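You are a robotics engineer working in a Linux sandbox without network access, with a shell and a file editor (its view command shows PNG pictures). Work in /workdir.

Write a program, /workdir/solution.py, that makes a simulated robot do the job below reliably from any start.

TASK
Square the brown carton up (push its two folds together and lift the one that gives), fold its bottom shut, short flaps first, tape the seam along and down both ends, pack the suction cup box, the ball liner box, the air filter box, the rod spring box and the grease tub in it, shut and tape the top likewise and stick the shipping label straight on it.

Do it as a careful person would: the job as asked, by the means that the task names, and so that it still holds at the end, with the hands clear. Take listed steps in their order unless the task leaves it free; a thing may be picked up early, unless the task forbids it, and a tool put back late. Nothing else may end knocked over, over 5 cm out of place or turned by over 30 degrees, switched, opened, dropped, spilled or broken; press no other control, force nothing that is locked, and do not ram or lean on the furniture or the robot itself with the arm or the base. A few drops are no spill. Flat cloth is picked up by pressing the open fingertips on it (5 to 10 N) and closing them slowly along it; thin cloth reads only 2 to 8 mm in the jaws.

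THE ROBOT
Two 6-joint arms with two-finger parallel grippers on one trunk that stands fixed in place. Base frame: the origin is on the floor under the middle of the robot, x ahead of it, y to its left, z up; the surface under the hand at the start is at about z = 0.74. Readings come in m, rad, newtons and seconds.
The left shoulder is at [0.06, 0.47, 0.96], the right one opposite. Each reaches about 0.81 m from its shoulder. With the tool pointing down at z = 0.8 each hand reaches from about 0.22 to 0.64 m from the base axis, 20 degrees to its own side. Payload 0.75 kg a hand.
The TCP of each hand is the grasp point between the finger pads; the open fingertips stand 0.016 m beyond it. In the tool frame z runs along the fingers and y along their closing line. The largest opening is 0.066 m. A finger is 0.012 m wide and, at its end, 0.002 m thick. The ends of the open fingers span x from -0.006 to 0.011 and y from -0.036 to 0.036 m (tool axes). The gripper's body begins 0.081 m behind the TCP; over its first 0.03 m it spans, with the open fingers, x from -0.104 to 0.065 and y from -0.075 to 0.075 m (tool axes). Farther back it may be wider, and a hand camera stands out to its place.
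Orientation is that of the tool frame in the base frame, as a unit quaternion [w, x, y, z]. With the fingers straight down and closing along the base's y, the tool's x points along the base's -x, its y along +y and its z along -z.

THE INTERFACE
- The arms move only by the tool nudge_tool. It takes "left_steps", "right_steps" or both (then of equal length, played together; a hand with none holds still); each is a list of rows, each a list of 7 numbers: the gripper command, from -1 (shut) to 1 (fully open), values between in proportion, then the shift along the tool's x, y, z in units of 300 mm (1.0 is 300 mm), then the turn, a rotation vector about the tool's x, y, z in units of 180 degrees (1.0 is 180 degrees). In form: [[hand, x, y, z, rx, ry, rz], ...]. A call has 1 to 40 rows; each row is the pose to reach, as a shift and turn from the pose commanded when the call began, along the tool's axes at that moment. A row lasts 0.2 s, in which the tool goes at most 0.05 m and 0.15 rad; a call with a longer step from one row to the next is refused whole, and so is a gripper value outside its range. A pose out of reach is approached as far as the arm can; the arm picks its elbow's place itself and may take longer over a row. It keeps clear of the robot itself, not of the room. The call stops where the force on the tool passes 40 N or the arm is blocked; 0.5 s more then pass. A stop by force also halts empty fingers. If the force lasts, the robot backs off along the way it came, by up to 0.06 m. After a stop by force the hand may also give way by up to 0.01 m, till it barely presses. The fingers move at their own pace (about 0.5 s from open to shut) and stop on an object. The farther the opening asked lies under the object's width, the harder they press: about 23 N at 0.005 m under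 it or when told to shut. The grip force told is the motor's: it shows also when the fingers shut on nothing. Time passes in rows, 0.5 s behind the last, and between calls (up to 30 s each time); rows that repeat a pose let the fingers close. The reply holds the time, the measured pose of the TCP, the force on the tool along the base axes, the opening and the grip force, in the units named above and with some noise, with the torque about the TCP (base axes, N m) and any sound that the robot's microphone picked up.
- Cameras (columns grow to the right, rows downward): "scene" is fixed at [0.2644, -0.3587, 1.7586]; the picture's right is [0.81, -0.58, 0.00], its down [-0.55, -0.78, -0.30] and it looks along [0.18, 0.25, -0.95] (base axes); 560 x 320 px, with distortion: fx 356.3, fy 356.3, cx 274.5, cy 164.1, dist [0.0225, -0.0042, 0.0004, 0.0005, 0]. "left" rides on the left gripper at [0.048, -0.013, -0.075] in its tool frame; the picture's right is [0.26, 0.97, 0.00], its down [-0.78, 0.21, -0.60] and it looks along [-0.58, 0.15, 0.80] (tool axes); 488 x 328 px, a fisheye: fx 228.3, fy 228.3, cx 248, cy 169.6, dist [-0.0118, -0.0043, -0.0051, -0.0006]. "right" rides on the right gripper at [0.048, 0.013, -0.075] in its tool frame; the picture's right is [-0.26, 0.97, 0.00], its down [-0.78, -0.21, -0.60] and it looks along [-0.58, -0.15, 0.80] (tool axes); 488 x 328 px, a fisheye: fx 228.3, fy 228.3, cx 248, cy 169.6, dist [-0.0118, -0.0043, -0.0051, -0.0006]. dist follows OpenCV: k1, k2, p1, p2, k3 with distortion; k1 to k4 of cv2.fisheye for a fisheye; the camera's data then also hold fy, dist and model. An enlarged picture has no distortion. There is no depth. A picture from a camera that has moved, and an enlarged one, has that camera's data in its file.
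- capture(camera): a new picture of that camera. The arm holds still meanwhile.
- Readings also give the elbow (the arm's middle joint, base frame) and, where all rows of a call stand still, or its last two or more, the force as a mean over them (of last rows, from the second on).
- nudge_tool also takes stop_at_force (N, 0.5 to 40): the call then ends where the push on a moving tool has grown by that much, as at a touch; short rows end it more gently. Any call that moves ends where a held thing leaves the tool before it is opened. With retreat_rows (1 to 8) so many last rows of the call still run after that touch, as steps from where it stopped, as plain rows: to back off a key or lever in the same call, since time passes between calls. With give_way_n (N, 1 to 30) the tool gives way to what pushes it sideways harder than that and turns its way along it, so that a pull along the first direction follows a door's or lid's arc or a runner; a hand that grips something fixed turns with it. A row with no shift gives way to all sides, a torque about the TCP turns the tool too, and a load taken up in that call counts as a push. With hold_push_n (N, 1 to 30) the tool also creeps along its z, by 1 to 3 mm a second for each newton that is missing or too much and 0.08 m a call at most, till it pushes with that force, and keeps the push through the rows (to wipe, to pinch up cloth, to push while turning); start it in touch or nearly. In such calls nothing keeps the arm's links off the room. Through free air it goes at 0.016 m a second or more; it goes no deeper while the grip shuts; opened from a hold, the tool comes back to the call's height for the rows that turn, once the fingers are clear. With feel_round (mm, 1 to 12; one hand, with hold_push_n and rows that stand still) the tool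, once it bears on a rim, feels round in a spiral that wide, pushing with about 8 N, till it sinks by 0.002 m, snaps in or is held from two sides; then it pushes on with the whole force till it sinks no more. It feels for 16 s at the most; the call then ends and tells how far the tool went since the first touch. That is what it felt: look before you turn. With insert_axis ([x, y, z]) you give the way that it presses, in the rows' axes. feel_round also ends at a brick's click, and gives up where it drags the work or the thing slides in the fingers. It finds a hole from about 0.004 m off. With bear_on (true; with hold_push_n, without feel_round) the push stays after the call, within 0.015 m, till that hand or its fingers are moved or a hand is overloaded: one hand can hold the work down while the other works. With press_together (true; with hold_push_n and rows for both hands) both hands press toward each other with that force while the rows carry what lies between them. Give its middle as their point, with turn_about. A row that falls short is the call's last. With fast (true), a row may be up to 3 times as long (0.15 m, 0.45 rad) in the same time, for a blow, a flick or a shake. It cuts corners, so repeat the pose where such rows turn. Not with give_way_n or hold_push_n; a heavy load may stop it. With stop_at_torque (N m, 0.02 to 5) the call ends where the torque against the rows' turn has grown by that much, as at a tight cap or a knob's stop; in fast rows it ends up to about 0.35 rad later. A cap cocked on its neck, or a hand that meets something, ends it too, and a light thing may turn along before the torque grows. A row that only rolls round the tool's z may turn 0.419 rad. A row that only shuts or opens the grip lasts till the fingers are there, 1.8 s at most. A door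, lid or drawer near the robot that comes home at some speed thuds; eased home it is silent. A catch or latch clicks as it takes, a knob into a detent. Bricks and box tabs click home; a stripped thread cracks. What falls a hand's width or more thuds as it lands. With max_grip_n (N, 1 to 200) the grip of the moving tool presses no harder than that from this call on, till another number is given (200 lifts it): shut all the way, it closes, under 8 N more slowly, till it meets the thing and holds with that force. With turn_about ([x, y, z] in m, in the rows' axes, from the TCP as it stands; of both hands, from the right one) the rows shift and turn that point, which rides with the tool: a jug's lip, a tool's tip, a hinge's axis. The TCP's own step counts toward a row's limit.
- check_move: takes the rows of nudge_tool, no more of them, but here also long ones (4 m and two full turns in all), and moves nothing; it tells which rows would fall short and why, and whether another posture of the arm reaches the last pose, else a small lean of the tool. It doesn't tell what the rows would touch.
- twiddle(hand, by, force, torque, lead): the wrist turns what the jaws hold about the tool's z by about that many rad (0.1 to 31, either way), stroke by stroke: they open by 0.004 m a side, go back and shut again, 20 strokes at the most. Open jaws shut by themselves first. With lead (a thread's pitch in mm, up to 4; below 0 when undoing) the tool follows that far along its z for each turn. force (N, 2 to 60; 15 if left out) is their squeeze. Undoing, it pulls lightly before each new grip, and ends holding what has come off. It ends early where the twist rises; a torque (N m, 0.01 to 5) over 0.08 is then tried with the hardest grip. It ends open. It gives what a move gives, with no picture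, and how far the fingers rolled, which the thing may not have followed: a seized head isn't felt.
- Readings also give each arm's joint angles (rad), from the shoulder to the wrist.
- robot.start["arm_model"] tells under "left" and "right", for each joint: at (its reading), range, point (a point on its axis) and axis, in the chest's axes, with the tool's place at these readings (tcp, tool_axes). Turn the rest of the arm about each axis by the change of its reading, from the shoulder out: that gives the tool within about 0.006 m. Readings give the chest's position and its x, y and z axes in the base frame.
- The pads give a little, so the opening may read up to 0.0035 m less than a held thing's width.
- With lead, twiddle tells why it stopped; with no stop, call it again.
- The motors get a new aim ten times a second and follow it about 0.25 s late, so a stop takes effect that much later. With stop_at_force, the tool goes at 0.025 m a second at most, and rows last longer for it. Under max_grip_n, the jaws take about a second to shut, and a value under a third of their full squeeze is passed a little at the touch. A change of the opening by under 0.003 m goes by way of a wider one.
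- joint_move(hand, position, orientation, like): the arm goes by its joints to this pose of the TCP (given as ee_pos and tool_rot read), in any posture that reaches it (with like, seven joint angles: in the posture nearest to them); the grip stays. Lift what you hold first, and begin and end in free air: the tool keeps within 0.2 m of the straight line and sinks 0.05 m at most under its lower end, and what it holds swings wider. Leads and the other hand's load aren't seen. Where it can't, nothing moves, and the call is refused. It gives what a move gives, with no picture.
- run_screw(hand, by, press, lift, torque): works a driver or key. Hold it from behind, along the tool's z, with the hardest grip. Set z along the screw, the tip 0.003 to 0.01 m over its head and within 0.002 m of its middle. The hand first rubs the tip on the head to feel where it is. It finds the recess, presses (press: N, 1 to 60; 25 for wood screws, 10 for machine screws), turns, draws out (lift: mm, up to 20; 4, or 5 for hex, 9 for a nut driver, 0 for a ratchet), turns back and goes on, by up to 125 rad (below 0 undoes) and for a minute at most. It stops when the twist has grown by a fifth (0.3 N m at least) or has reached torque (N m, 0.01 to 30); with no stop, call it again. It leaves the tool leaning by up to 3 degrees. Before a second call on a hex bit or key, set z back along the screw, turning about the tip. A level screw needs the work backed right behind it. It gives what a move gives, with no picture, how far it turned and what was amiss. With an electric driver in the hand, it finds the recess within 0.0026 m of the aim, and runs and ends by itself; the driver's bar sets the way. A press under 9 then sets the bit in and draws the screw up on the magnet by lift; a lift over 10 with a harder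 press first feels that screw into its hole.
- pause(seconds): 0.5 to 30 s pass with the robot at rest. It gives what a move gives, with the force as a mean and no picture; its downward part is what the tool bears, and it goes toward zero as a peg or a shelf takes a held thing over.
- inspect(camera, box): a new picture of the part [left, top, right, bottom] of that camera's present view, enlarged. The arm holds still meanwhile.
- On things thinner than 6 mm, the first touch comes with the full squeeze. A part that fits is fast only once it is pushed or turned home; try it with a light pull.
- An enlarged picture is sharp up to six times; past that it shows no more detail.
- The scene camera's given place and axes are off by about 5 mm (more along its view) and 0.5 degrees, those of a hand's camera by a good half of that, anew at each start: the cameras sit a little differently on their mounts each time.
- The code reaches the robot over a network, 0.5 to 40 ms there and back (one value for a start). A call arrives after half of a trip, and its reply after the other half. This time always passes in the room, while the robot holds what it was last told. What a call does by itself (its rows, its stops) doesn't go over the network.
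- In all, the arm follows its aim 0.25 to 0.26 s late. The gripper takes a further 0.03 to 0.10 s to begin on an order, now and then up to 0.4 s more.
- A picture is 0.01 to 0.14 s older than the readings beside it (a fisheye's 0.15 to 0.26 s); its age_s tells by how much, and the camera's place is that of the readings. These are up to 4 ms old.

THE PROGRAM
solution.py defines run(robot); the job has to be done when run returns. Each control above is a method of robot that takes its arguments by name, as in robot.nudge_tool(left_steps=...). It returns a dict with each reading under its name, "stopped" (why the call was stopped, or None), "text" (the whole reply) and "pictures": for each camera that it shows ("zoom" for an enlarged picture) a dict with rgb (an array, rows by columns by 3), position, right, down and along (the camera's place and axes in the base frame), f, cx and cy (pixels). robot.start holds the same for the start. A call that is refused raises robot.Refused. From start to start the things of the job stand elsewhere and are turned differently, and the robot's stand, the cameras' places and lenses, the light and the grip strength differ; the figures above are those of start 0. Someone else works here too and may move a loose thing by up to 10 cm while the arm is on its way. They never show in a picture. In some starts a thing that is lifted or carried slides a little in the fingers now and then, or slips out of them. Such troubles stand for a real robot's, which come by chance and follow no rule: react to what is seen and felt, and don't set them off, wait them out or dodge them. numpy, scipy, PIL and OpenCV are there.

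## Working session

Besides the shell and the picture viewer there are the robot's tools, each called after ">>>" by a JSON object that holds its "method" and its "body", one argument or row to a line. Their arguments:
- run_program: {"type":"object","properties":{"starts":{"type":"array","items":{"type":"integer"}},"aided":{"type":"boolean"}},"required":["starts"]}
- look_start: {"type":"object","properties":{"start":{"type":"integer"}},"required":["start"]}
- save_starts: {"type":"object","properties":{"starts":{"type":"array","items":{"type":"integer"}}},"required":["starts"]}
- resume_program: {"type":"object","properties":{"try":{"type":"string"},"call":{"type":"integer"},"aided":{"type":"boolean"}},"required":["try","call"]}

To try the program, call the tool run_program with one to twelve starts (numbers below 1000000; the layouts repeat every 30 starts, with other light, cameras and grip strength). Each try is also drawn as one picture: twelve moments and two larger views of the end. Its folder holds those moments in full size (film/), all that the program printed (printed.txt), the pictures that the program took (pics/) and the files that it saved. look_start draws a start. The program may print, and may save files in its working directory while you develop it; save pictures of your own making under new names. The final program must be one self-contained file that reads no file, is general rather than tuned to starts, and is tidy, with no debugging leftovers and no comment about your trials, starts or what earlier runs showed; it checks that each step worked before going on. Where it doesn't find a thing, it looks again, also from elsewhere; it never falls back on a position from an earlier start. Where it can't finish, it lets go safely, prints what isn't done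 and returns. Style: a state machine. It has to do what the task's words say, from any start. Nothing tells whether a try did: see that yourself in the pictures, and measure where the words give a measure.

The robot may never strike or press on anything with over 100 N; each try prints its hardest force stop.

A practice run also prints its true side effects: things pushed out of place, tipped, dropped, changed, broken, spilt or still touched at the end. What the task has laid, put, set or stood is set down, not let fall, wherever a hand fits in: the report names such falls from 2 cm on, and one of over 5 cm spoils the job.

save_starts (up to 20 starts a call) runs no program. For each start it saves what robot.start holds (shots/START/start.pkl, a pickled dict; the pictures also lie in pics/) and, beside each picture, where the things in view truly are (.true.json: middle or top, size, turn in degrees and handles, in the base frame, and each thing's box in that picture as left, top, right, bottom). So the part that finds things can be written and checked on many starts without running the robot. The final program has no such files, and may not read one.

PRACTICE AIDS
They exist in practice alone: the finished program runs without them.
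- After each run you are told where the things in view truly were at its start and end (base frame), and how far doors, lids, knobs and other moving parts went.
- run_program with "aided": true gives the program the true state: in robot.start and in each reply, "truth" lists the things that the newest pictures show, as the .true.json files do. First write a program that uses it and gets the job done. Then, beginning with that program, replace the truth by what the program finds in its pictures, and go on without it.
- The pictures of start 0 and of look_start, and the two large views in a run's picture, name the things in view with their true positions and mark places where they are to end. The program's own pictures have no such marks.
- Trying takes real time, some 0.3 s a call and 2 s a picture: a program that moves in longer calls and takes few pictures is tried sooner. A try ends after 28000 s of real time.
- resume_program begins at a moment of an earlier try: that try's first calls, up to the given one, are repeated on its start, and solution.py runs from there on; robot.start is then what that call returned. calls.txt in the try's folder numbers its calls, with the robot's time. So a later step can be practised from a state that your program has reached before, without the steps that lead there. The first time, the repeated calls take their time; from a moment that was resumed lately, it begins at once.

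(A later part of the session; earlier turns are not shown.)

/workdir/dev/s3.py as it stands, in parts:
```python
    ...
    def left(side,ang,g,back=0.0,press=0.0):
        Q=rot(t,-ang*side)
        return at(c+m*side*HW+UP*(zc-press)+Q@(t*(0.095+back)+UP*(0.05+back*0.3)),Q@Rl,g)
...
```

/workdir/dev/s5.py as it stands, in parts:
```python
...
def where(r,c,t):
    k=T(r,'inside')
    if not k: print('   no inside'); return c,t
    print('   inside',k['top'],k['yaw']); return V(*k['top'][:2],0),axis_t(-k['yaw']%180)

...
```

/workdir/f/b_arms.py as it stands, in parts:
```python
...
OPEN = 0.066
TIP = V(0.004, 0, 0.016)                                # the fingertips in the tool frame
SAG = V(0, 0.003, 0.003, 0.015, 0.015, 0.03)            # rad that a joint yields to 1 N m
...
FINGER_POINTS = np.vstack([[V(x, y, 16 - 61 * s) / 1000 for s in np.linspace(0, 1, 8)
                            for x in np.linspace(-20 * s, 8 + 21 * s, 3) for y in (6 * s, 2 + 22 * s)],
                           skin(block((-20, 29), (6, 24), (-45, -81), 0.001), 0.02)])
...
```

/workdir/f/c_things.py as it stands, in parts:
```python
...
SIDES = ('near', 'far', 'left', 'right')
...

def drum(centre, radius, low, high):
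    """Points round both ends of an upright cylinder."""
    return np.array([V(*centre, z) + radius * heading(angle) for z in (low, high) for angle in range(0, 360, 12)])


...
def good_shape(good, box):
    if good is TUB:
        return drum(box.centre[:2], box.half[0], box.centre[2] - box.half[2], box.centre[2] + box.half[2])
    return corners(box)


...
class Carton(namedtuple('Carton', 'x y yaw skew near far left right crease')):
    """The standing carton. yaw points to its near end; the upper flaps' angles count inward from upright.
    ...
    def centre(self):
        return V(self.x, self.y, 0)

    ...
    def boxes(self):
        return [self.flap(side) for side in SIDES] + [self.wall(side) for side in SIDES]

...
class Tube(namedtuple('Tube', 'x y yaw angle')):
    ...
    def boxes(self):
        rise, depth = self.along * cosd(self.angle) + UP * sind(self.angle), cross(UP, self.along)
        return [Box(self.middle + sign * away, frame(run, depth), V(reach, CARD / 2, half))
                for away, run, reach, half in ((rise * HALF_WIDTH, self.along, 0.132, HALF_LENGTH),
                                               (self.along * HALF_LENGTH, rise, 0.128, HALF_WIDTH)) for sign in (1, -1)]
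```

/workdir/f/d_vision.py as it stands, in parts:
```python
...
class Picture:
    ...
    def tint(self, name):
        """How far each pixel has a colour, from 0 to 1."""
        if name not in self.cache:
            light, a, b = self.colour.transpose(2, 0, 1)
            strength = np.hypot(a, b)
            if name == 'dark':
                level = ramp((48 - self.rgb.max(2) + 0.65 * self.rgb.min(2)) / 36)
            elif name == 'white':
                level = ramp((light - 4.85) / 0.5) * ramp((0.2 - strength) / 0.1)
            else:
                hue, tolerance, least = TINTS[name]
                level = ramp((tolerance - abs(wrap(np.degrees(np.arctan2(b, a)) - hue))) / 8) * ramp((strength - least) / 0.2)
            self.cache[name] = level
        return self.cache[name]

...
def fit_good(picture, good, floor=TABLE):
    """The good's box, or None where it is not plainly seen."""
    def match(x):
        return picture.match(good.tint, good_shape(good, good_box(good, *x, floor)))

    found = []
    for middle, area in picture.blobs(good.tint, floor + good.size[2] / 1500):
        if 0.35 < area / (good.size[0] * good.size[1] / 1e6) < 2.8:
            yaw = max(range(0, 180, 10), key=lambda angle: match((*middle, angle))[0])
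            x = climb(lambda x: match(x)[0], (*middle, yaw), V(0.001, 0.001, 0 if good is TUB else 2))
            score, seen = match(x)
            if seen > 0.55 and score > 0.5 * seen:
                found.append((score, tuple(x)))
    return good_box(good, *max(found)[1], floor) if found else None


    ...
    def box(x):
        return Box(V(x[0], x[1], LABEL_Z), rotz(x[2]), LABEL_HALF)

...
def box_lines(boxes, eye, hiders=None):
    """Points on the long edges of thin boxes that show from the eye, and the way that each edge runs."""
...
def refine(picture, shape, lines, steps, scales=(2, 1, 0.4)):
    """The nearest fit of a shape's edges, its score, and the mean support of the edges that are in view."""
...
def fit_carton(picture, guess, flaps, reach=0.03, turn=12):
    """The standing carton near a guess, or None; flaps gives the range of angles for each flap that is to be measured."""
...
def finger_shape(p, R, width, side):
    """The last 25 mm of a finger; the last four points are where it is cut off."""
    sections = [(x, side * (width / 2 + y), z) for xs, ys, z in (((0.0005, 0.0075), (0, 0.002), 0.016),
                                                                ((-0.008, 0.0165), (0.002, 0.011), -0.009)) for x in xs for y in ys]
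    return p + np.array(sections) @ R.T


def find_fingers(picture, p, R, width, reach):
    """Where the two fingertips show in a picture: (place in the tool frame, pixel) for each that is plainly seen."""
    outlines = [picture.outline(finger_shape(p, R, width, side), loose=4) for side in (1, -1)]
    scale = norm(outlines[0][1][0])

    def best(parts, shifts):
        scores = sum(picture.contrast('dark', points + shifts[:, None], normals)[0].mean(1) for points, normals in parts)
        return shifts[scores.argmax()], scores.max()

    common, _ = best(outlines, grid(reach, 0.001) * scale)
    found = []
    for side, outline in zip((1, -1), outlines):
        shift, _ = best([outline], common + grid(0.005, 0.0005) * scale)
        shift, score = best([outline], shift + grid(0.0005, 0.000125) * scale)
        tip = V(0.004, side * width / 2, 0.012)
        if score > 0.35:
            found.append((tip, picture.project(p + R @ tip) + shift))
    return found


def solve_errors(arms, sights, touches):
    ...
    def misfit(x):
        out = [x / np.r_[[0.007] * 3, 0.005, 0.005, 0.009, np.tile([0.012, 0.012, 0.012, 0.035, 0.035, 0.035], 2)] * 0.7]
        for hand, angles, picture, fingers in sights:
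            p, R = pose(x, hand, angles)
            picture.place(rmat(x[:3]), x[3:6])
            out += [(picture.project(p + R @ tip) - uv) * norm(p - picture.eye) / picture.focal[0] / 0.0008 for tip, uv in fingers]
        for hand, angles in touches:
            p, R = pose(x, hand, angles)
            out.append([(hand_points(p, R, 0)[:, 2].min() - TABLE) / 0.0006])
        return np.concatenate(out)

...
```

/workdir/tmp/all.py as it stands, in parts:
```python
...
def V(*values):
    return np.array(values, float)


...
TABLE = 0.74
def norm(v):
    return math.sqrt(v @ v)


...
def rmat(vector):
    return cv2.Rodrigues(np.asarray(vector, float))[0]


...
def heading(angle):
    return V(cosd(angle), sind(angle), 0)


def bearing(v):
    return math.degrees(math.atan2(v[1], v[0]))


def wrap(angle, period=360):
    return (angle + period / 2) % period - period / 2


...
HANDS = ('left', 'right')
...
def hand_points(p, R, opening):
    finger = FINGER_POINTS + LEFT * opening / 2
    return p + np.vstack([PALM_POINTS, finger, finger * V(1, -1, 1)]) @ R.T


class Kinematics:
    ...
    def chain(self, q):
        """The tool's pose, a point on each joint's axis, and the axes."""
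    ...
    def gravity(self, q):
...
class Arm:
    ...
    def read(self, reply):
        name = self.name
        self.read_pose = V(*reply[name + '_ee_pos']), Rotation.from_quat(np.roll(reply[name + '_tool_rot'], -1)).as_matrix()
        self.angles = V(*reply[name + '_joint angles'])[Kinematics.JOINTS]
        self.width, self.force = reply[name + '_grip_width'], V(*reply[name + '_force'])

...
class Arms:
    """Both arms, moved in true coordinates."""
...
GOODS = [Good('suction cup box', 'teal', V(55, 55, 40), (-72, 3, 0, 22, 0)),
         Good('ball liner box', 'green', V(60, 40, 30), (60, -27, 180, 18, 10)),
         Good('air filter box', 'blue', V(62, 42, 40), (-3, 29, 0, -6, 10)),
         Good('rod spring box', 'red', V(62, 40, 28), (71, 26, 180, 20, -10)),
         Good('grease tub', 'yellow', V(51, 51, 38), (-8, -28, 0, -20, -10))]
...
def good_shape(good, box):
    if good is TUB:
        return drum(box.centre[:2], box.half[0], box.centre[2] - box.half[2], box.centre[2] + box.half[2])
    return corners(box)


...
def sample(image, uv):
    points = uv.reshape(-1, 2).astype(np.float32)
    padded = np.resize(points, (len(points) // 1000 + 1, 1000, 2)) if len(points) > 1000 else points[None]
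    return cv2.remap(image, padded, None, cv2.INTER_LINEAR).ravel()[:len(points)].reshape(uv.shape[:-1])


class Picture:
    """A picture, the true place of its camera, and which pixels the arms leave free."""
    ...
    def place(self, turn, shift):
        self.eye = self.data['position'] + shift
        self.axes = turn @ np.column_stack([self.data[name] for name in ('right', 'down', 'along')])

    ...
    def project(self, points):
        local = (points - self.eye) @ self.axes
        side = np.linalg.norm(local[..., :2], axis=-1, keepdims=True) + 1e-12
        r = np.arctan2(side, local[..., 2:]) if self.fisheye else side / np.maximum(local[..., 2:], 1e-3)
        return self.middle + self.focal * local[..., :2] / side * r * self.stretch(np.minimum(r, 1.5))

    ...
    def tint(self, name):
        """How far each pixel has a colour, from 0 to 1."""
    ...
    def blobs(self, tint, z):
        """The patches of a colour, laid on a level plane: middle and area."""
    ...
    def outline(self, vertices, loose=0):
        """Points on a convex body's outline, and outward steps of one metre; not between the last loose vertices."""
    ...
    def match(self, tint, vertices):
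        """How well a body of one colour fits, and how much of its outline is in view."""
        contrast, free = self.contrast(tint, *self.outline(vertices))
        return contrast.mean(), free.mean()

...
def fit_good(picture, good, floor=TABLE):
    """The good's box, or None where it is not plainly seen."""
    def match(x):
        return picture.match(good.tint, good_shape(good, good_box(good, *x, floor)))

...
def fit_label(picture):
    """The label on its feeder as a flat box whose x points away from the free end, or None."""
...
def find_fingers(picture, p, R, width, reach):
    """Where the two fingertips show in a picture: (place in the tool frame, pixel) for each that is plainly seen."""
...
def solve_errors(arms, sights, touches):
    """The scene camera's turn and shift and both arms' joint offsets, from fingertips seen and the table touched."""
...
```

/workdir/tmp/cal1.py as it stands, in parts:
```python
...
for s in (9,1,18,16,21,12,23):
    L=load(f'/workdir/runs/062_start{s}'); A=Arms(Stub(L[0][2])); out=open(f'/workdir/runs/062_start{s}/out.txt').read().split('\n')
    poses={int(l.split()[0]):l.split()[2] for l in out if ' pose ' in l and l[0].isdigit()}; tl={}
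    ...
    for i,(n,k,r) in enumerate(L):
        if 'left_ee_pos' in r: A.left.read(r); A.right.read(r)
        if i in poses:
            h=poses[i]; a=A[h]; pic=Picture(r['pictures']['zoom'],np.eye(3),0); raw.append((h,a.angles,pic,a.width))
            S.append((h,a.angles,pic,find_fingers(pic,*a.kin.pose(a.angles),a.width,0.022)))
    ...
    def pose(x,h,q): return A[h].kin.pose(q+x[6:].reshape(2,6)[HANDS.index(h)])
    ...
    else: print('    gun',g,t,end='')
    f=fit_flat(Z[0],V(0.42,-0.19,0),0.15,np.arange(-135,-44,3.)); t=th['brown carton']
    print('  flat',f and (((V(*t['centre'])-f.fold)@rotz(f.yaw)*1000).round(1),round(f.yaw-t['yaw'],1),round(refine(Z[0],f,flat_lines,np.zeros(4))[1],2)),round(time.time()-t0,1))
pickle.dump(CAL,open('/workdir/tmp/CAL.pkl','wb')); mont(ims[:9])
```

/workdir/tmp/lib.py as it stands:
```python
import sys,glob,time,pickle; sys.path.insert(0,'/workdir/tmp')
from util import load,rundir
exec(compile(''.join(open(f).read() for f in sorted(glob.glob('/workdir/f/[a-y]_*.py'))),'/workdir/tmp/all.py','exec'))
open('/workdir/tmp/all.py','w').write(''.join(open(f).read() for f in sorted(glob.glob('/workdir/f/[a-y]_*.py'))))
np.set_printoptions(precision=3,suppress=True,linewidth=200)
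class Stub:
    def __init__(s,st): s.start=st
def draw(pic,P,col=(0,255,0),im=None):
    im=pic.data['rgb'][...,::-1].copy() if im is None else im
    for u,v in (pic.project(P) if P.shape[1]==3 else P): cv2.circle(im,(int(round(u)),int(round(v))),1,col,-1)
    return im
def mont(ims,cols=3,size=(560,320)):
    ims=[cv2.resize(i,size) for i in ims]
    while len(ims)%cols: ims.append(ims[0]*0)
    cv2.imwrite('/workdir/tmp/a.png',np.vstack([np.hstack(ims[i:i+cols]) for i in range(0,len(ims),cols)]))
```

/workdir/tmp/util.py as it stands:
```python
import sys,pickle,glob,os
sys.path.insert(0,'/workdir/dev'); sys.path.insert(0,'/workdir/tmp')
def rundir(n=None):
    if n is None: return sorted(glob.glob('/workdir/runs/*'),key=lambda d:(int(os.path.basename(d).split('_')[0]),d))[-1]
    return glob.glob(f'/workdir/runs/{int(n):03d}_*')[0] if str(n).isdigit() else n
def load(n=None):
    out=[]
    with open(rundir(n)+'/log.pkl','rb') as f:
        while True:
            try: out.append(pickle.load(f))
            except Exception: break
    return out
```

View /workdir/tmp/a.png

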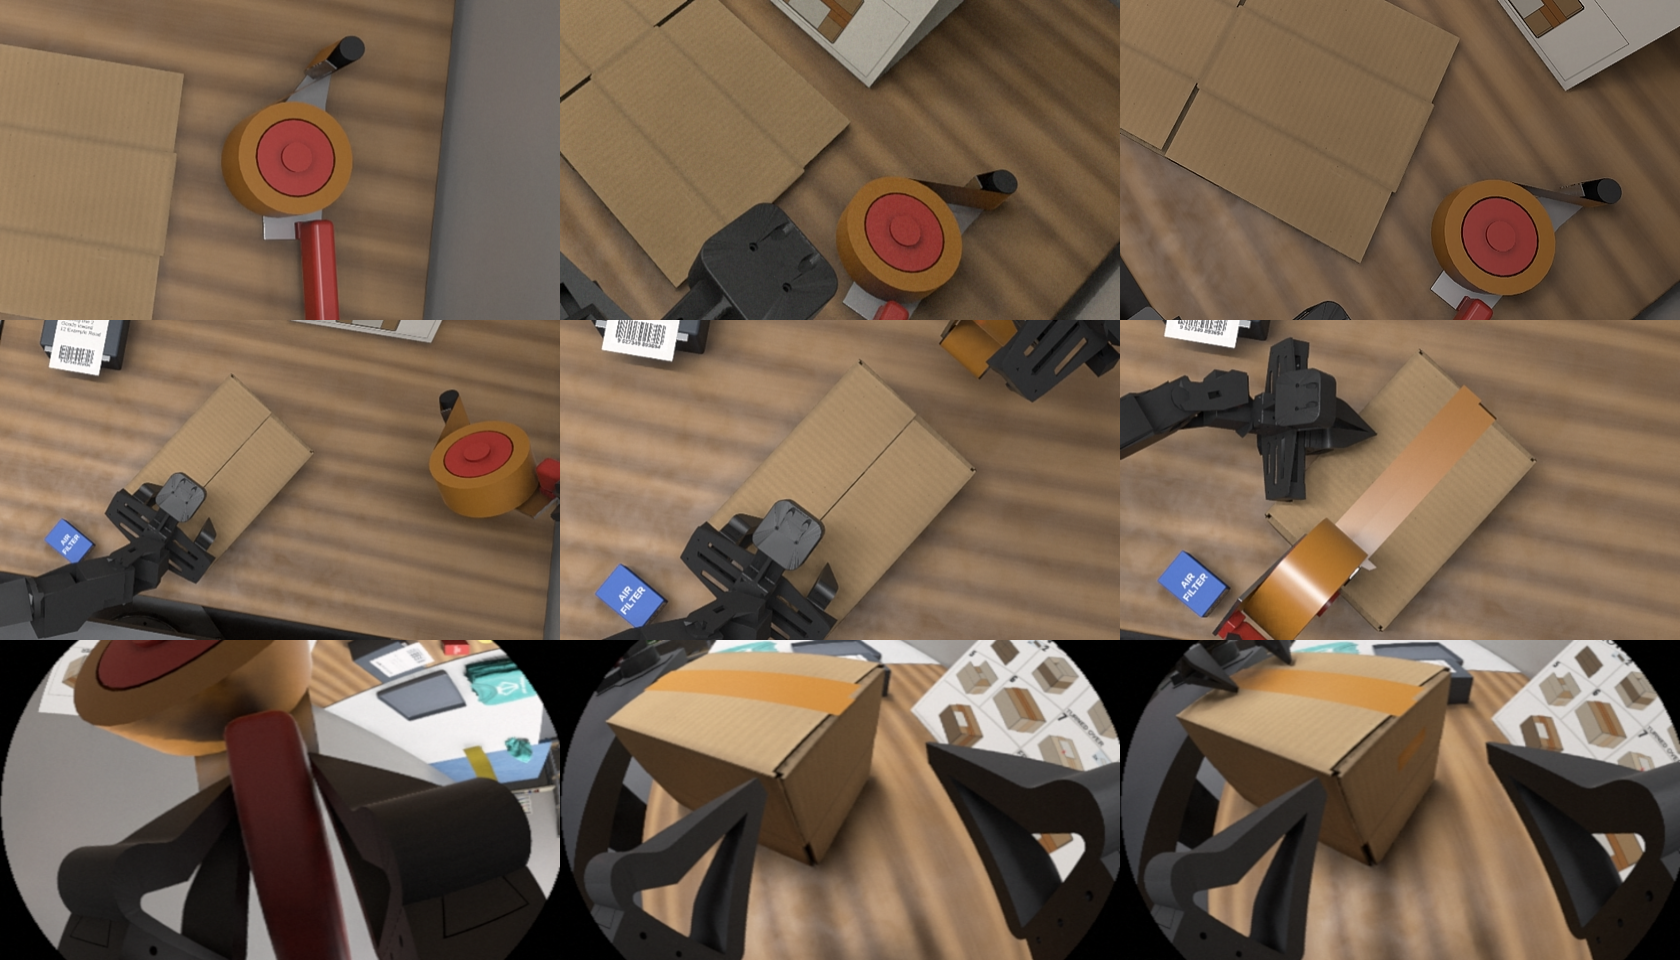

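```bash
cd /workdir/tmp; cat > cal2.py <<'E'
from lib import *
D={}; ims=[]
for s in (9,1,18,16,21,12,23):
    L=load(f'/workdir/runs/062_start{s}'); A=Arms(Stub(L[0][2])); out=open(f'/workdir/runs/062_start{s}/out.txt').read().split('\n')
    poses={int(l.split()[0]):l.split()[2] for l in out if ' pose ' in l and l[0].isdigit()}; tl={}
    for l in out:
        if ' touch ' in l and float(l.split()[4])==0.008 and float(l.split(']')[1].split()[-1])>5: tl[int(l.split()[0])]=l.split()[2]
    raw=[];T=[];prev={h:A[h].angles for h in HANDS};dirs={h:np.zeros(6) for h in HANDS}; TT=[]
    for i,(n,k,r) in enumerate(L):
        if 'left_ee_pos' in r:
            for h in HANDS:
                A[h].read(r); d=A[h].angles-prev[h]; dirs[h]=np.where(abs(d)>0.02,np.sign(d),dirs[h]); prev[h]=A[h].angles
        if i in poses: h=poses[i]; a=A[h]; raw.append((h,a.angles,Picture(r['pictures']['zoom'],np.eye(3),0),a.width,a.read_pose,dirs[h]))
        if i in tl and not r['stopped']: T.append((tl[i],A[tl[i]].angles)); TT.append((tl[i],A[tl[i]].angles,A[tl[i]].read_pose))
    S=[(h,q,pic,find_fingers(pic,*rp,w,0.022)) for h,q,pic,w,rp,d in raw]
    x,res=solve_errors(A,S,T)
    S=[(h,q,pic,find_fingers(pic,*A[h].kin.pose(q+x[6:].reshape(2,6)[HANDS.index(h)]),w,0.002),rp,d) for h,q,pic,w,rp,d in raw]
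    th={}
    for n,k,r in L[:12]:
        for t in r.get('truth',[]): th[t['name']]=t
    Z=[Picture(r['pictures']['zoom'],rmat(x[:3]),x[3:6]) for n,k,r in L if n=='inspect'][:4]; G=[]
    im=None
    for g in GOODS:
        b=fit_good(Z[1],g)
        if b: G.append((V(*th[g.name]['centre']),Z[1].project(b.centre))); im=draw(Z[1],Z[1].outline(good_shape(g,b))[0][::2],im=im)
    ims.append(im)
    D[s]=(A,S,TT,x,Z[1],G)
mont(ims[:6])
def prep(kin,q,rp):
    p,R,pts,ax=kin.chain(q); return rp,pts,ax,kin.gravity(q)
def tipof(pre,dq,tip):
    (p,R),pts,ax,_=pre; P=p+R@tip
    for j in range(5,-1,-1): P=pts[j]+rmat(ax[j]*dq[j])@(P-pts[j])
    return P
for s in D:
    A,S,TT,x,Z,G=D[s]; D[s]=([(HANDS.index(h),prep(A[h].kin,q,rp),pic,f,d) for h,q,pic,f,rp,d in S],[(HANDS.index(h),prep(A[h].kin,q,rp),(lambda P:(P[P[:,2].argmin()]-rp[0])@rp[1])(hand_points(*rp,0))) for h,q,rp in TT],x,Z,G)
def res(x,g,s,tr):
    S,T,_,Z,G=D[s]; out=[x/np.r_[[0.007]*3,0.005,0.005,0.009,np.tile([0.012]*3+[0.035]*3,2)]*0.7]
    for h,pre,pic,f,d in S:
        pic.place(rmat(x[:3]),x[3:6]); dq=x[6+6*h:12+6*h]+g[3:9]*pre[3]+g[9:15]*np.tanh(pre[3]/0.03)+g[15:21]*d
        for tip,uv in f: P=tipof(pre,dq,tip+g[:3]*V(1,np.sign(tip[1]),1)); out.append((pic.project(P)-uv)*norm(P-pic.eye)/pic.focal[0]/0.0008)
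    n=sum(map(len,out))
    for h,pre,tip in T: out.append([(tipof(pre,x[6+6*h:12+6*h]+g[3:9]*pre[3]+g[9:15]*np.tanh(pre[3]/0.03),tip)[2]-TABLE-g[21])/0.0008])
    Z.place(rmat(x[:3]),x[3:6])
    for P,uv in G: out.append((Z.project(P)-uv)*norm(P-Z.eye)/Z.focal[0]/0.0008*tr)
    return np.concatenate(out),n
X={s:D[s][2] for s in D}
for tag,idx in (('none',[]),('tip',[0,1,2,21]),('comp',[0,1,2,21,4,5,6,7,8]),('play',[0,1,2,21,12,13,14]),('dir',[0,1,2,21,15,16,17,18,19,20]),('all',[0,1,2,21,4,5,6,7,8,12,13,14,15,16,17,18,19,20])):
    g=np.zeros(22); x={s:X[s].copy() for s in D}; ks=list(D)
    for it in range(5):
        Js=[];rs=[]
        for m,s in enumerate(ks):
            r0,n=res(x[s],g,s,1); J=np.zeros((len(r0),18*len(ks)+len(idx)))
            for j in range(18): J[:,18*m+j]=(res(x[s]+np.eye(18)[j]*1e-5,g,s,1)[0]-r0)/1e-5
            for j,k in enumerate(idx): J[:,18*len(ks)+j]=(res(x[s],g+np.eye(22)[k]*1e-5,s,1)[0]-r0)/1e-5
            w=(1+r0**2)**-0.25; Js.append(J*w[:,None]); rs.append(r0*w)
        d=np.linalg.lstsq(np.vstack(Js),-np.concatenate(rs),rcond=None)[0]
        for m,s in enumerate(ks): x[s]+=d[18*m:18*m+18]
        g[idx]+=d[18*len(ks):]
    R=[res(x[s],g,s,1) for s in ks]; f=np.concatenate([r[18:n] for r,n in R])*0.8; o=np.concatenate([r[n:] for r,n in R])*0.8
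    print(tag,'fing',np.percentile(abs(f),[50,90]).round(2),'other',np.percentile(abs(o),[50,90]).round(2),'tip',(g[[0,1,2,21]]*1000).round(1),'comp',np.degrees(g[3:9]).round(2),'play',np.degrees(g[9:15]).round(2),'dir',np.degrees(g[15:21]).round(2))
for s in ks: print(s,np.degrees(x[s][:3]).round(2),(x[s][3:6]*1000).round(1),np.degrees(x[s][6:]).round(1))
E
timeout 500 python3 cal2.py
```

```text
none fing [0.54 1.71] other [0.28 1.3 ] tip [0. 0. 0. 0.] comp [0. 0. 0. 0. 0. 0.] play [0. 0. 0. 0. 0. 0.] dir [0. 0. 0. 0. 0. 0.]
tip fing [0.34 0.96] other [0.31 1.58] tip [-1.8  0.1  0.4 -0.9] comp [0. 0. 0. 0. 0. 0.] play [0. 0. 0. 0. 0. 0.] dir [0. 0. 0. 0. 0. 0.]
comp fing [0.34 0.97] other [0.29 1.6 ] tip [-1.7  0.1  0.2 -0.9] comp [ 0.    0.01  0.01 -0.02 -0.31  4.05] play [0. 0. 0. 0. 0. 0.] dir [0. 0. 0. 0. 0. 0.]
play fing [0.34 0.95] other [0.3  1.57] tip [-1.7  0.1  0.3 -1. ] comp [0. 0. 0. 0. 0. 0.] play [ 0.    0.    0.    0.01 -0.05  0.12] dir [0. 0. 0. 0. 0. 0.]
dir fing [0.34 0.95] other [0.31 1.58] tip [-1.8  0.1  0.4 -1.3] comp [0. 0. 0. 0. 0. 0.] play [0. 0. 0. 0. 0. 0.] dir [ 0.   -0.03 -0.01 -0.05  0.01 -0.09]
all fing [0.32 0.93] other [0.29 1.74] tip [-1.7  0.1  0.2 -1.3] comp [   0.      0.02   -0.     -0.06   -0.18 -152.79] play [ 0.    0.    0.   -0.   -0.03  5.18] dir [ 0.   -0.04 -0.01 -0.05  0.   -0.07]
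9 [ 0.35 -0.37 -0.38] [ -5.8  -0.8 -15.4] [-1.1 -0.1  0.2  2.7  1.4 -0.6 -0.4  0.1 -0.3  0.8  1.4 -1.5]
1 [ 0.11 -0.01 -0.97] [ 4.7 -6.  -3.2] [-0.3  0.1 -0.1  2.3 -1.1  0.7 -0.7  0.2 -0.5  0.6  2.3  2.4]
18 [-0.64 -0.36  0.45] [6.4 5.7 0.2] [-1.1 -0.4  0.5  1.5 -0.1  3.1  1.3 -0.2 -0.4 -2.3 -1.5  2.5]
16 [-0.26  0.49  0.83] [14.2  9.3 -0.3] [-1.4 -0.5  0.8  2.5 -0.7  1.1 -0.1  0.1 -0.2  2.1 -2.6 -1. ]
21 [-0.74 -0.13  0.16] [-7.9 -3.1 -3.6] [-1.3 -0.1 -0.1  2.3  2.  -1.4 -0.9 -0.2  0.3  2.8 -0.8  3.2]
12 [-0.35 -0.16  0.43] [-3.2 -3.4  5.3] [-0.8  0.1 -0.2  1.5  1.4  1.8  0.2 -0.1  0.2 -0.  -0.8 -1.6]
23 [ 0.25 -0.5  -0.52] [-9.3  1.   7. ] [ 1.3  0.8 -1.4 -3.8  1.6  1.   0.2 -0.   0.1 -1.   0.9  0. ]
```

View /workdir/tmp/a.png

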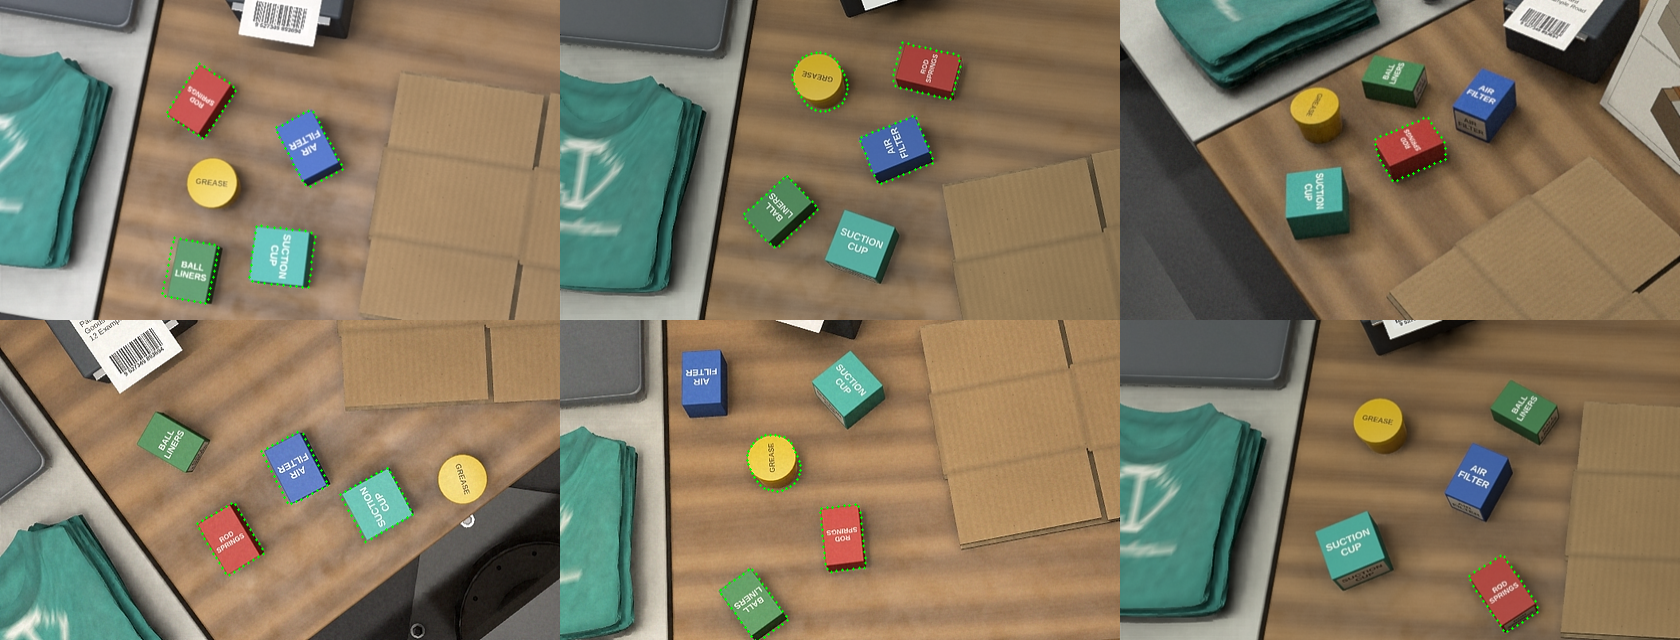

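```bash
cd /workdir; python3 - <<'E'
def sub(f,a,b):
    s=open(f).read(); assert a in s,(f,a); open(f,'w').write(s.replace(a,b))
sub('f/b_arms.py','TIP = V(0.004, 0, 0.016) ','TIP = V(0.0025, 0, 0.016)')
sub('f/b_arms.py','np.linspace(-20 * s, 8 + 21 * s, 3)','np.linspace(-1.5 - 19 * s, 6 + 22 * s, 3)')
sub('f/d_vision.py','(((0.0005, 0.0075), (0, 0.002), 0.016),','(((-0.0013, 0.0057), (0, 0.002), 0.0163),')
sub('f/d_vision.py','((-0.008, 0.0165), (0.002, 0.011), -0.009))','((-0.0098, 0.0147), (0.002, 0.011), -0.009))')
sub('f/d_vision.py','tip = V(0.004, side * width / 2, 0.012)','tip = V(0.002, side * width / 2, 0.012)')
sub('f/d_vision.py',"[:, 2].min() - TABLE) / 0.0006","[:, 2].min() + 0.0005 - TABLE) / 0.0006")
sub('f/d_vision.py',"""            self.cache[name] = level
""","""            if name not in ('dark', 'brown'):
                filled = np.zeros_like(level)
                for contour in cv2.findContours((level > 0.4).astype(np.uint8), cv2.RETR_EXTERNAL, cv2.CHAIN_APPROX_SIMPLE)[0]:
                    hull = cv2.convexHull(contour)
                    if cv2.contourArea(contour) > 0.55 * cv2.contourArea(hull) > 0:
                        cv2.fillConvexPoly(filled, hull, 1.0)
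                level = np.maximum(level, cv2.erode(filled, np.ones((3, 3))))
            self.cache[name] = level
""")
sub('f/d_vision.py',"score > 0.5 * seen","score > 0.4 * seen")
sub('f/c_things.py','''def drum(centre, radius, low, high):
    """Points round both ends of an upright cylinder."""
    return np.array([V(*centre, z) + radius * heading(angle) for z in (low, high) for angle in range(0, 360, 12)])''','''def drum(centre, radius, low, high, taper=1.0):
    """Points round both ends of an upright cylinder or cone."""
    ring = radius * np.array([heading(angle) for angle in range(0, 360, 12)])
    return np.vstack([V(*centre, low) + taper * ring, V(*centre, high) + ring])''')
sub('f/c_things.py',"box.centre[2] + box.half[2])","box.centre[2] + box.half[2], 0.86)")
E
cd tmp; sed -i "s/t=th\['brown carton'\]/t=th['brown carton inside']/; s/V(\*t\['centre'\])-f.fold/V(*t['top'])-f.fold/; /for tag,SS,TT/,+1d" cal1.py; timeout 300 python3 cal1.py | grep -v '^$' | cut -c1-200
cat > vis1.py <<'E'
from lib import *
CT,CS=rmat(np.radians([0.35,-0.37,-0.38])),V(-5.8,-0.8,-15.4)/1000
ims=[]
for run,crease,pre,step in ((30,0.922,'bottom',2),(32,0.922,'bottom',3),(39,0.922,'bottom',4),(54,0.846,'top',3),(56,0.846,'top',4),(57,0.846,'top',6)):
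    L=load(run); A=Arms(Stub(pickle.load(open('/workdir/shots/9/start.pkl','rb')))); cnt=0
    A.left.offsets=np.radians([-1.1,-0.1,0.2,2.7,1.4,-0.6]); A.right.offsets=np.radians([-0.4,0.1,-0.3,0.8,1.4,-1.5])
    for i,(n,k,r) in enumerate(L):
        if 'left_ee_pos' in r: A.left.read(r); A.right.read(r)
        if n!='inspect' or k['camera']!='scene': continue
        th={t['name'][13:]:t for t in r['truth'] if t['name'].startswith('brown carton ')}
        if 'inside' not in th or th['inside'].get('tilt',0) not in (0,1,179,180) or 'top' not in th['inside']: continue
        w=[t for nme,t in th.items() if nme.endswith('wall')]
        if not w or abs(w[0]['centre'][2]-(crease-0.053))>0.006: continue
        cnt+=1
        if cnt%step: continue
        pic=Picture(r['pictures']['zoom'],CT,CS,[b for h in HANDS for b in A[h].boxes(A[h].angles+A[h].offsets)])
        c=th['inside']['top']; yaw=th['inside']['yaw']%180; fl={nme.split()[0]:t['now'] for nme,t in th.items() if nme.endswith(pre+' flap')}
        rng=np.random.default_rng(i); sh=np.mean([v for k2,v in fl.items() if k2 in('left','right')] or [0]); lo=np.mean([v for k2,v in fl.items() if k2 in('front','back')] or [0])
        g=Carton(c[0]+rng.normal(0,0.01),c[1]+rng.normal(0,0.01),yaw+rng.normal(0,4),0,sh,sh,lo,lo,crease); t0=time.time()
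        f=fit_carton(pic,g,{s:(getattr(g,s)-30,min(getattr(g,s)+30,96)) for s in SIDES})
        print(run,i,f and (np.round([(f.x-c[0])*1000,(f.y-c[1])*1000,f.yaw-yaw,f.skew],1),np.round(f[4:8]),round(float(refine(pic,f,lambda c:box_lines(c.boxes(),pic.eye),np.zeros(9))[1]),2)),{k2[0]:round(v) for k2,v in fl.items()},round(w[0]['now']),round(time.time()-t0,1))
        if f: ims.append(draw(pic,box_lines(f.boxes(),pic.eye)[0]))
mont(ims[::max(1,len(ims)//9)][:9])
E
timeout 250 python3 vis1.py
```

```text
9 n 38 res [0.6 1.5 7.5] cam [ 0.53  0.1  -0.33] [ -0.9  -3.9 -15.5] L [-1.  -0.1  0.5  2.7  1.3 -0.5] R [-0.3  0.1  0.   0.7  1.4 -1.4] 3.2
    touch [-0.4 -0.2 -0.9 -0.3 -0.9 -0.3  0.8 -0.9 -0.9 -0.5]
    goods [(-4.4, 2.6, 0), (-4.4, 4.3, 0), (-5.0, -0.9, 0), (-4.4, -0.1, 0), (-4.3, -0.5, -4)] label (array([-4.9, -0.8]), 0.0)
    gun [31.  13.2  3.5] -1.0 1.71  flat (array([115.5, -41.4,  83. ]), 0.0, np.float32(0.65)) 1.1
1 n 40 res [0.5 1.2 6.2] cam [-0.23 -0.17 -1.06] [ 2.6 -2.  -6.3] L [-0.1  0.2 -0.2  2.2 -1.1  0.9] R [-0.8  0.2 -0.3  0.5  2.3  2.2] 3.3
    touch [-0.6 -0.7  0.1 -0.2 -1.  -0.3 -0.3 -0.8 -0.6 -0.6]
    goods [(4.6, 1.0, -1), None, (-1.0, -4.8, -1), (-1.0, -5.5, 0), (1.1, -5.7, 7)] label (array([-1.8, -4.8]), -0.5)
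    gun [28.3  5.5  3.5] 0.4 2.04  flat (array([114. , -44.7,  83. ]), -1.4, np.float32(0.61)) 1.0
18 n 39 res [0.5 0.9 1.4] cam [-0.48 -0.27  0.4 ] [8.9 5.1 1. ] L [-1.3 -0.4  0.5  1.6  0.1  2.7] R [ 1.2 -0.2 -0.6 -2.5 -1.6  2.4] 2.7
    touch [ 5.2 -0.8 -1.1 -0.4]
    goods [(3.6, 2.7, 2), None, None, (4.1, 5.5, 0), (3.1, 6.1, -37)] label (array([5.5, 6. ]), 2.0)
    gun [45.8 10.8  3.5] 1.0 1.75  flat (array([120.2, -53.4,  83. ]), 0.9, np.float32(0.65)) 1.0
16 n 40 res [0.6 1.3 2.3] cam [-0.02 -0.37  0.78] [2.1 5.6 1.7] L [-1.5 -0.3  0.6  2.5 -0.6  0.5] R [-0.3  0.1 -0.2  2.  -2.6 -1.3] 2.6
    touch [-0.  -0.5 -0.8 -0.8 -0.3 -0.6  0.3 -0.1 -1.2 -0.8]
    goods [(6.5, 1.5, 0), (4.2, 2.6, 2), (6.8, 5.5, 0), (5.0, 2.9, 0), (8.4, 1.3, 19)] label (array([4.6, 4.2]), 2.0)
    gun [48.  14.9  3.5] 1.5 1.91  flat (array([123.3, -49.8,  83. ]), 0.7, np.float32(0.6)) 1.0
21 n 36 res [0.6 1.2 2.4] cam [-0.44  0.07  0.35] [-5.7 -8.2  2.1] L [-1.5 -0.2  0.2  2.   2.4 -0.8] R [-0.7  0.1  0.1  2.8 -0.8  3.2] 3.2
    touch [-0.4 -0.9 -0.3 -1.5  1.  -0.6 -1.  -0.9 -0.2  0.5]
    goods [(-2.9, 6.2, 0), (-2.8, 3.4, 0), (-0.3, 6.3, 2), (-1.1, 5.5, 0), (-0.9, 5.6, 0)] label (array([-2.6,  5.9]), 0.5)
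    gun [35.7 18.5  3.5] 1.1 2.34  flat (array([120.9, -46.1,  83. ]), 1.0, np.float32(0.68)) 1.1
12 n 34 res [0.7 1.  1.2] cam [-0.37 -0.01  0.47] [-1.  -3.2  5.5] L [-0.8  0.2 -0.2  1.5  1.5  1.8] R [ 0.2 -0.   0.2 -0.  -0.6 -1.6] 3.0
    touch [-1.  -0.1 -0.7 -0.5  0.1 -1.2 -1.   0.2 -1.2  0.7]
    goods [(-2.9, -0.8, 1), (-0.6, -1.1, 0), (-1.6, 3.9, 0), (-1.5, -0.1, 0), (-1.8, 1.5, 9)] label (array([-4.2,  3.7]), 0.2)
    gun [35.  13.4  3.5] 1.0 2.17  flat (array([117.1, -45.2,  83. ]), 0.8, np.float32(0.7)) 0.9
23 n 39 res [0.9 2.2 3. ] cam [ 0.16 -0.24 -0.33] [-5.3  2.9  9.2] L [ 1.3  0.7 -1.  -3.5  1.6  1.1] R [ 0.3  0.1  0.  -1.1  0.9  0.1] 3.2
    touch [-0.4 -0.  -1.  -0.5 -1.2 -0.3 -1.2 -0.3  0.1]
    goods [(-3.5, 0.8, -2), (-4.3, 0.3, 0), (-5.2, 1.0, 4), (-3.6, 1.8, 0), (-4.0, 2.3, -23)] label (array([-5.3,  3.5]), -2.8)
    gun [30.9 12.1  3.5] -0.5 1.56  flat (array([117.8, -43. ,  83. ]), -0.1, np.float32(0.69)) 0.9
30 17 (array([ 0.2,  1.8, -0.2,  0.4]), array([33., 44., -1., -5.]), 0.46) {'r': 36, 'l': 31, 'b': 0, 'f': 1} 91 2.1
30 21 (array([ 3. , -0.7,  0.1,  0. ]), array([94., 90.,  2., -5.]), 0.53) {'r': 105, 'l': 101, 'b': 0, 'f': 1} 90 2.3Traceback (most recent call last):
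  File "/workdir/tmp/vis1.py", line 20, in <module>
    f=fit_carton(pic,g,{s:(getattr(g,s)-30,min(getattr(g,s)+30,96)) for s in SIDES})
  File "/workdir/tmp/all.py", line 866, in fit_carton
    fits = [refine(picture, with_flaps(carton), lines, steps) for carton in search(picture, guesses, lines, reach)[:2]]
                            ~~~~~~~~~~^^^^^^^^
  File "/workdir/tmp/all.py", line 861, in with_flaps
    carton = max((carton._replace(**{side: angle}) for angle in np.arange(low, high + 1, 2.0)), key=score)
ValueError: max() iterable argument is empty
```

View /workdir/tmp/a.png

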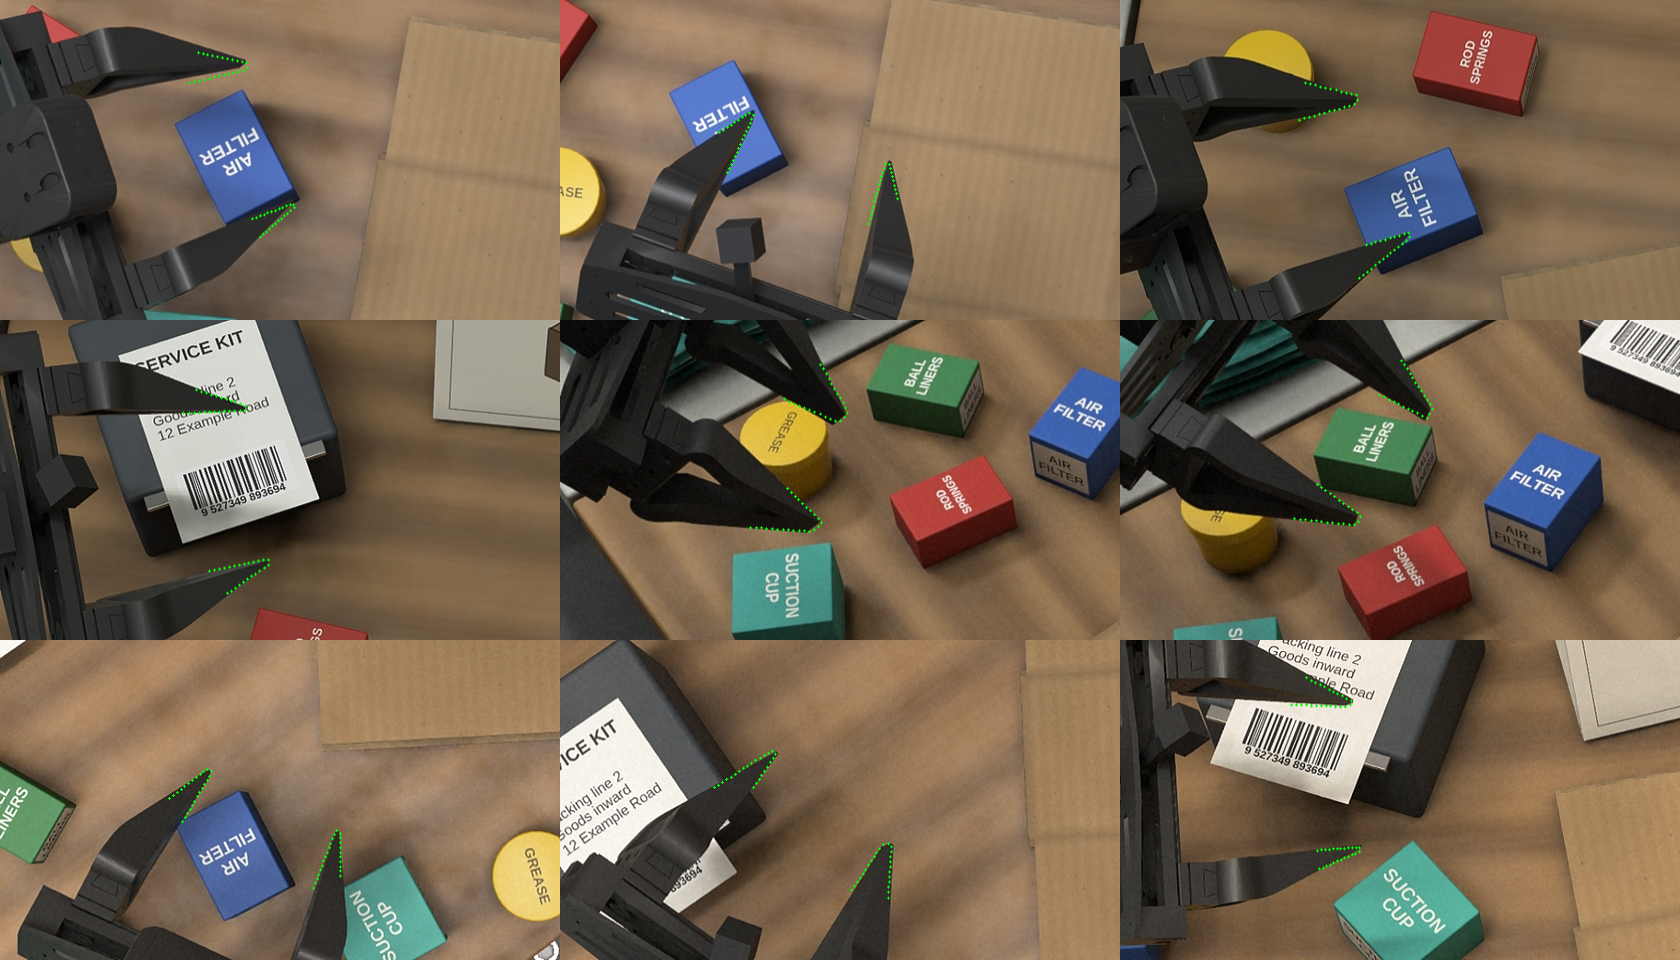

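```bash
cd /workdir; cat > tmp/sub.py <<'E'
def sub(f,a,b):
    f='/workdir/f/'+[x for x in __import__('os').listdir('/workdir/f') if x.startswith(f)][0]
    s=open(f).read(); assert s.count(a)==1,(f,s.count(a),a); open(f,'w').write(s.replace(a,b))
E
cd tmp; python3 - <<'E'
from sub import sub
sub('d_','''        contrast, free = self.contrast(tint, *self.outline(vertices))
        return contrast.mean(), free.mean()
''','''        points, normals = self.outline(vertices)
        contrast, free = self.contrast(tint, points, normals)
        step = normals / norm(normals[0])
        inner, outer = (cv2.remap(self.colour, (points + s * step).astype(np.float32)[None], None, cv2.INTER_LINEAR)[0] for s in (-1, 1))
        sharp = np.linalg.norm(inner - outer, axis=1) * sample(self.tint(tint), points - 4 * step) * free
        return (contrast + np.sqrt(sharp)).mean() / 1.6, free.mean()
''')
E
sed -i 's/(getattr(g,s)-30,min(getattr(g,s)+30,96))/(getattr(g,s)-25,getattr(g,s)+25)/' vis1.py
cat > vis2.py <<'E'
from lib import *
CAL=pickle.load(open('CAL.pkl','rb')); ims=[]
for s in (1,18,16,23):
    L=load(f'/workdir/runs/062_start{s}'); x=CAL[s]; th={}
    for n,k,r in L[:12]:
        for t in r.get('truth',[]): th[t['name']]=t
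    Z=[Picture(r['pictures']['zoom'],rmat(x[:3]),x[3:6]) for n,k,r in L if n=='inspect'][:4]; o=[]
    for g in GOODS:
        b=fit_good(Z[1],g); t=th[g.name]
        o.append((*((b.centre-t['centre'])[:2]*1000).round().tolist(),round(wrap(bearing(b.axes[:,0])-t['yaw'],90)),round(float(Z[1].match(g.tint,good_shape(g,b))[0]),2)) if b else [round(a*1e6) for m,a in Z[1].blobs(g.tint,0.77)])
    b=fit_label(Z[2]); t=th['shipping label']; print(s,o,'label',b and (((b.centre-t['centre'])[:2]*1000).round(1),round(bearing(b.axes[:,0])-t['yaw']-90,1)))
    ims.append((np.dstack([Z[1].tint(t) for t in ('blue','green','teal')])*255).astype(np.uint8))
cv2.imwrite('b.png',np.vstack([np.hstack([cv2.resize(i,(560,320)) for i in ims[k:k+2]]) for k in (0,2)]))
E
timeout 100 python3 vis2.py & timeout 280 python3 vis1.py > v1.txt; wait; cat v1.txt | sed 's/array//g'
```

```text
1 [(-0.0, -4.0, 0, 0.57), (0.0, -5.0, 0, 0.59), (-0.0, -4.0, -1, 0.85), (-1.0, -6.0, 0, 0.85), (1.0, -6.0, 7, 0.85)] label (array([-0.8, -7.3]), -0.5)
18 [(4.0, 5.0, 3, 0.59), (2.0, 3.0, 2, 0.42), (3.0, 6.0, 4, 0.6), (4.0, 6.0, 0, 0.95), (3.0, 6.0, -37, 0.86)] label (array([3.8, 7.8]), 0.2)
16 [(6.0, 3.0, 0, 0.88), (4.0, 3.0, 2, 0.6), (6.0, 3.0, 0, 0.77), (5.0, 3.0, 0, 0.98), (8.0, 2.0, 19, 0.6)] label (array([4.6, 6.2]), 0.5)
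23 [(-4.0, 1.0, 0, 0.67), (-4.0, 1.0, -2, 0.5), (-5.0, 0.0, 1, 0.64), (-4.0, 2.0, 0, 0.89), (-4.0, 3.0, -23, 0.82)] label (array([-3.6,  0.5]), -0.2)
30 17 (([ 0.4,  2. , -0.3,  0.7]), ([31., 37., -1., -5.]), 0.47) {'r': 36, 'l': 31, 'b': 0, 'f': 1} 91 2.0
30 21 (([ 2.6, -0.5,  0.2,  0. ]), ([92., 88.,  1., -4.]), 0.51) {'r': 105, 'l': 101, 'b': 0, 'f': 1} 90 2.2
32 11 (([-0.3, -1.4, -0.6, -2.4]), ([128., 126.,   5.,  -5.]), 0.45) {'r': 128, 'l': 127, 'b': 3} 90 2.1
39 18 (([ 0.7, -3.9, -1.6, -0.7]), ([ 72., 108.,  31.,  75.]), 0.53) {'b': 80, 'l': 89, 'r': 90, 'f': -1} 88 1.6
39 30 (([-2.5,  1.8,  0.2,  1.4]), ([ 75., 108.,  52.,  69.]), 0.63) {'l': 89, 'b': 53, 'f': 72, 'r': 89} 92 2.1
39 40 (([-3.8,  2.3,  0.9,  0. ]), ([64., 93., 96., 96.]), 0.42) {'l': 90, 'b': 90, 'r': 90, 'f': 90} 92 1.8
54 30 (([-1.3, -0.6,  0.2, -2. ]), ([ -4.,   1., -42., -44.]), 0.53) {'b': -44, 'f': -42, 'l': 0} 88 1.7
54 36 (([-1.1, -0.5, -0.2, -2.2]), ([  -4.,    1., -147., -147.]), 0.54) {'b': -134, 'f': -118, 'l': 0} 88 2.1
56 72 (([-5. , -3.3, -2.2,  0. ]), ([  -4.,   13., -106.,  -65.]), 0.56) {'b': -68, 'r': 0} 88 2.1
56 141 (([-2.5,  0.2,  0.2, -1.8]), ([ -0.,  35., -83., -70.]), 0.65) {'b': -68, 'r': 0} 88 1.9
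56 168 (([-2. , -0.2,  0.5, -2.1]), ([-4.,  1., 10., -0.]), 0.49) {'b': -10, 'f': -8, 'l': 0} 88 1.8
56 185 (([-1.7,  2.2,  0.4, -1.4]), ([ -1.,  -1., -18.,   1.]), 0.54) {'b': 0, 'r': 0, 'l': -2} 88 1.5
57 28 (([-5.1, -0.7, -1.9, -0.3]), ([ 75., 108.,  29.,  81.]), 0.51) {'f': 78, 'r': 89, 'l': 89, 'b': -5} 92 2.4
57 44 (([-3.5,  1. , -0.2, -1.8]), ([ 78., 109.,  68.,  78.]), 0.62) {'f': 68, 'r': 90, 'b': 90, 'l': 90} 92 1.9
57 68 (([-5.3,  2.6,  0.6, -1.3]), ([63., 94., 89., 91.]), 0.56) {'l': 90, 'b': 89, 'f': 90} 92 1.7
```

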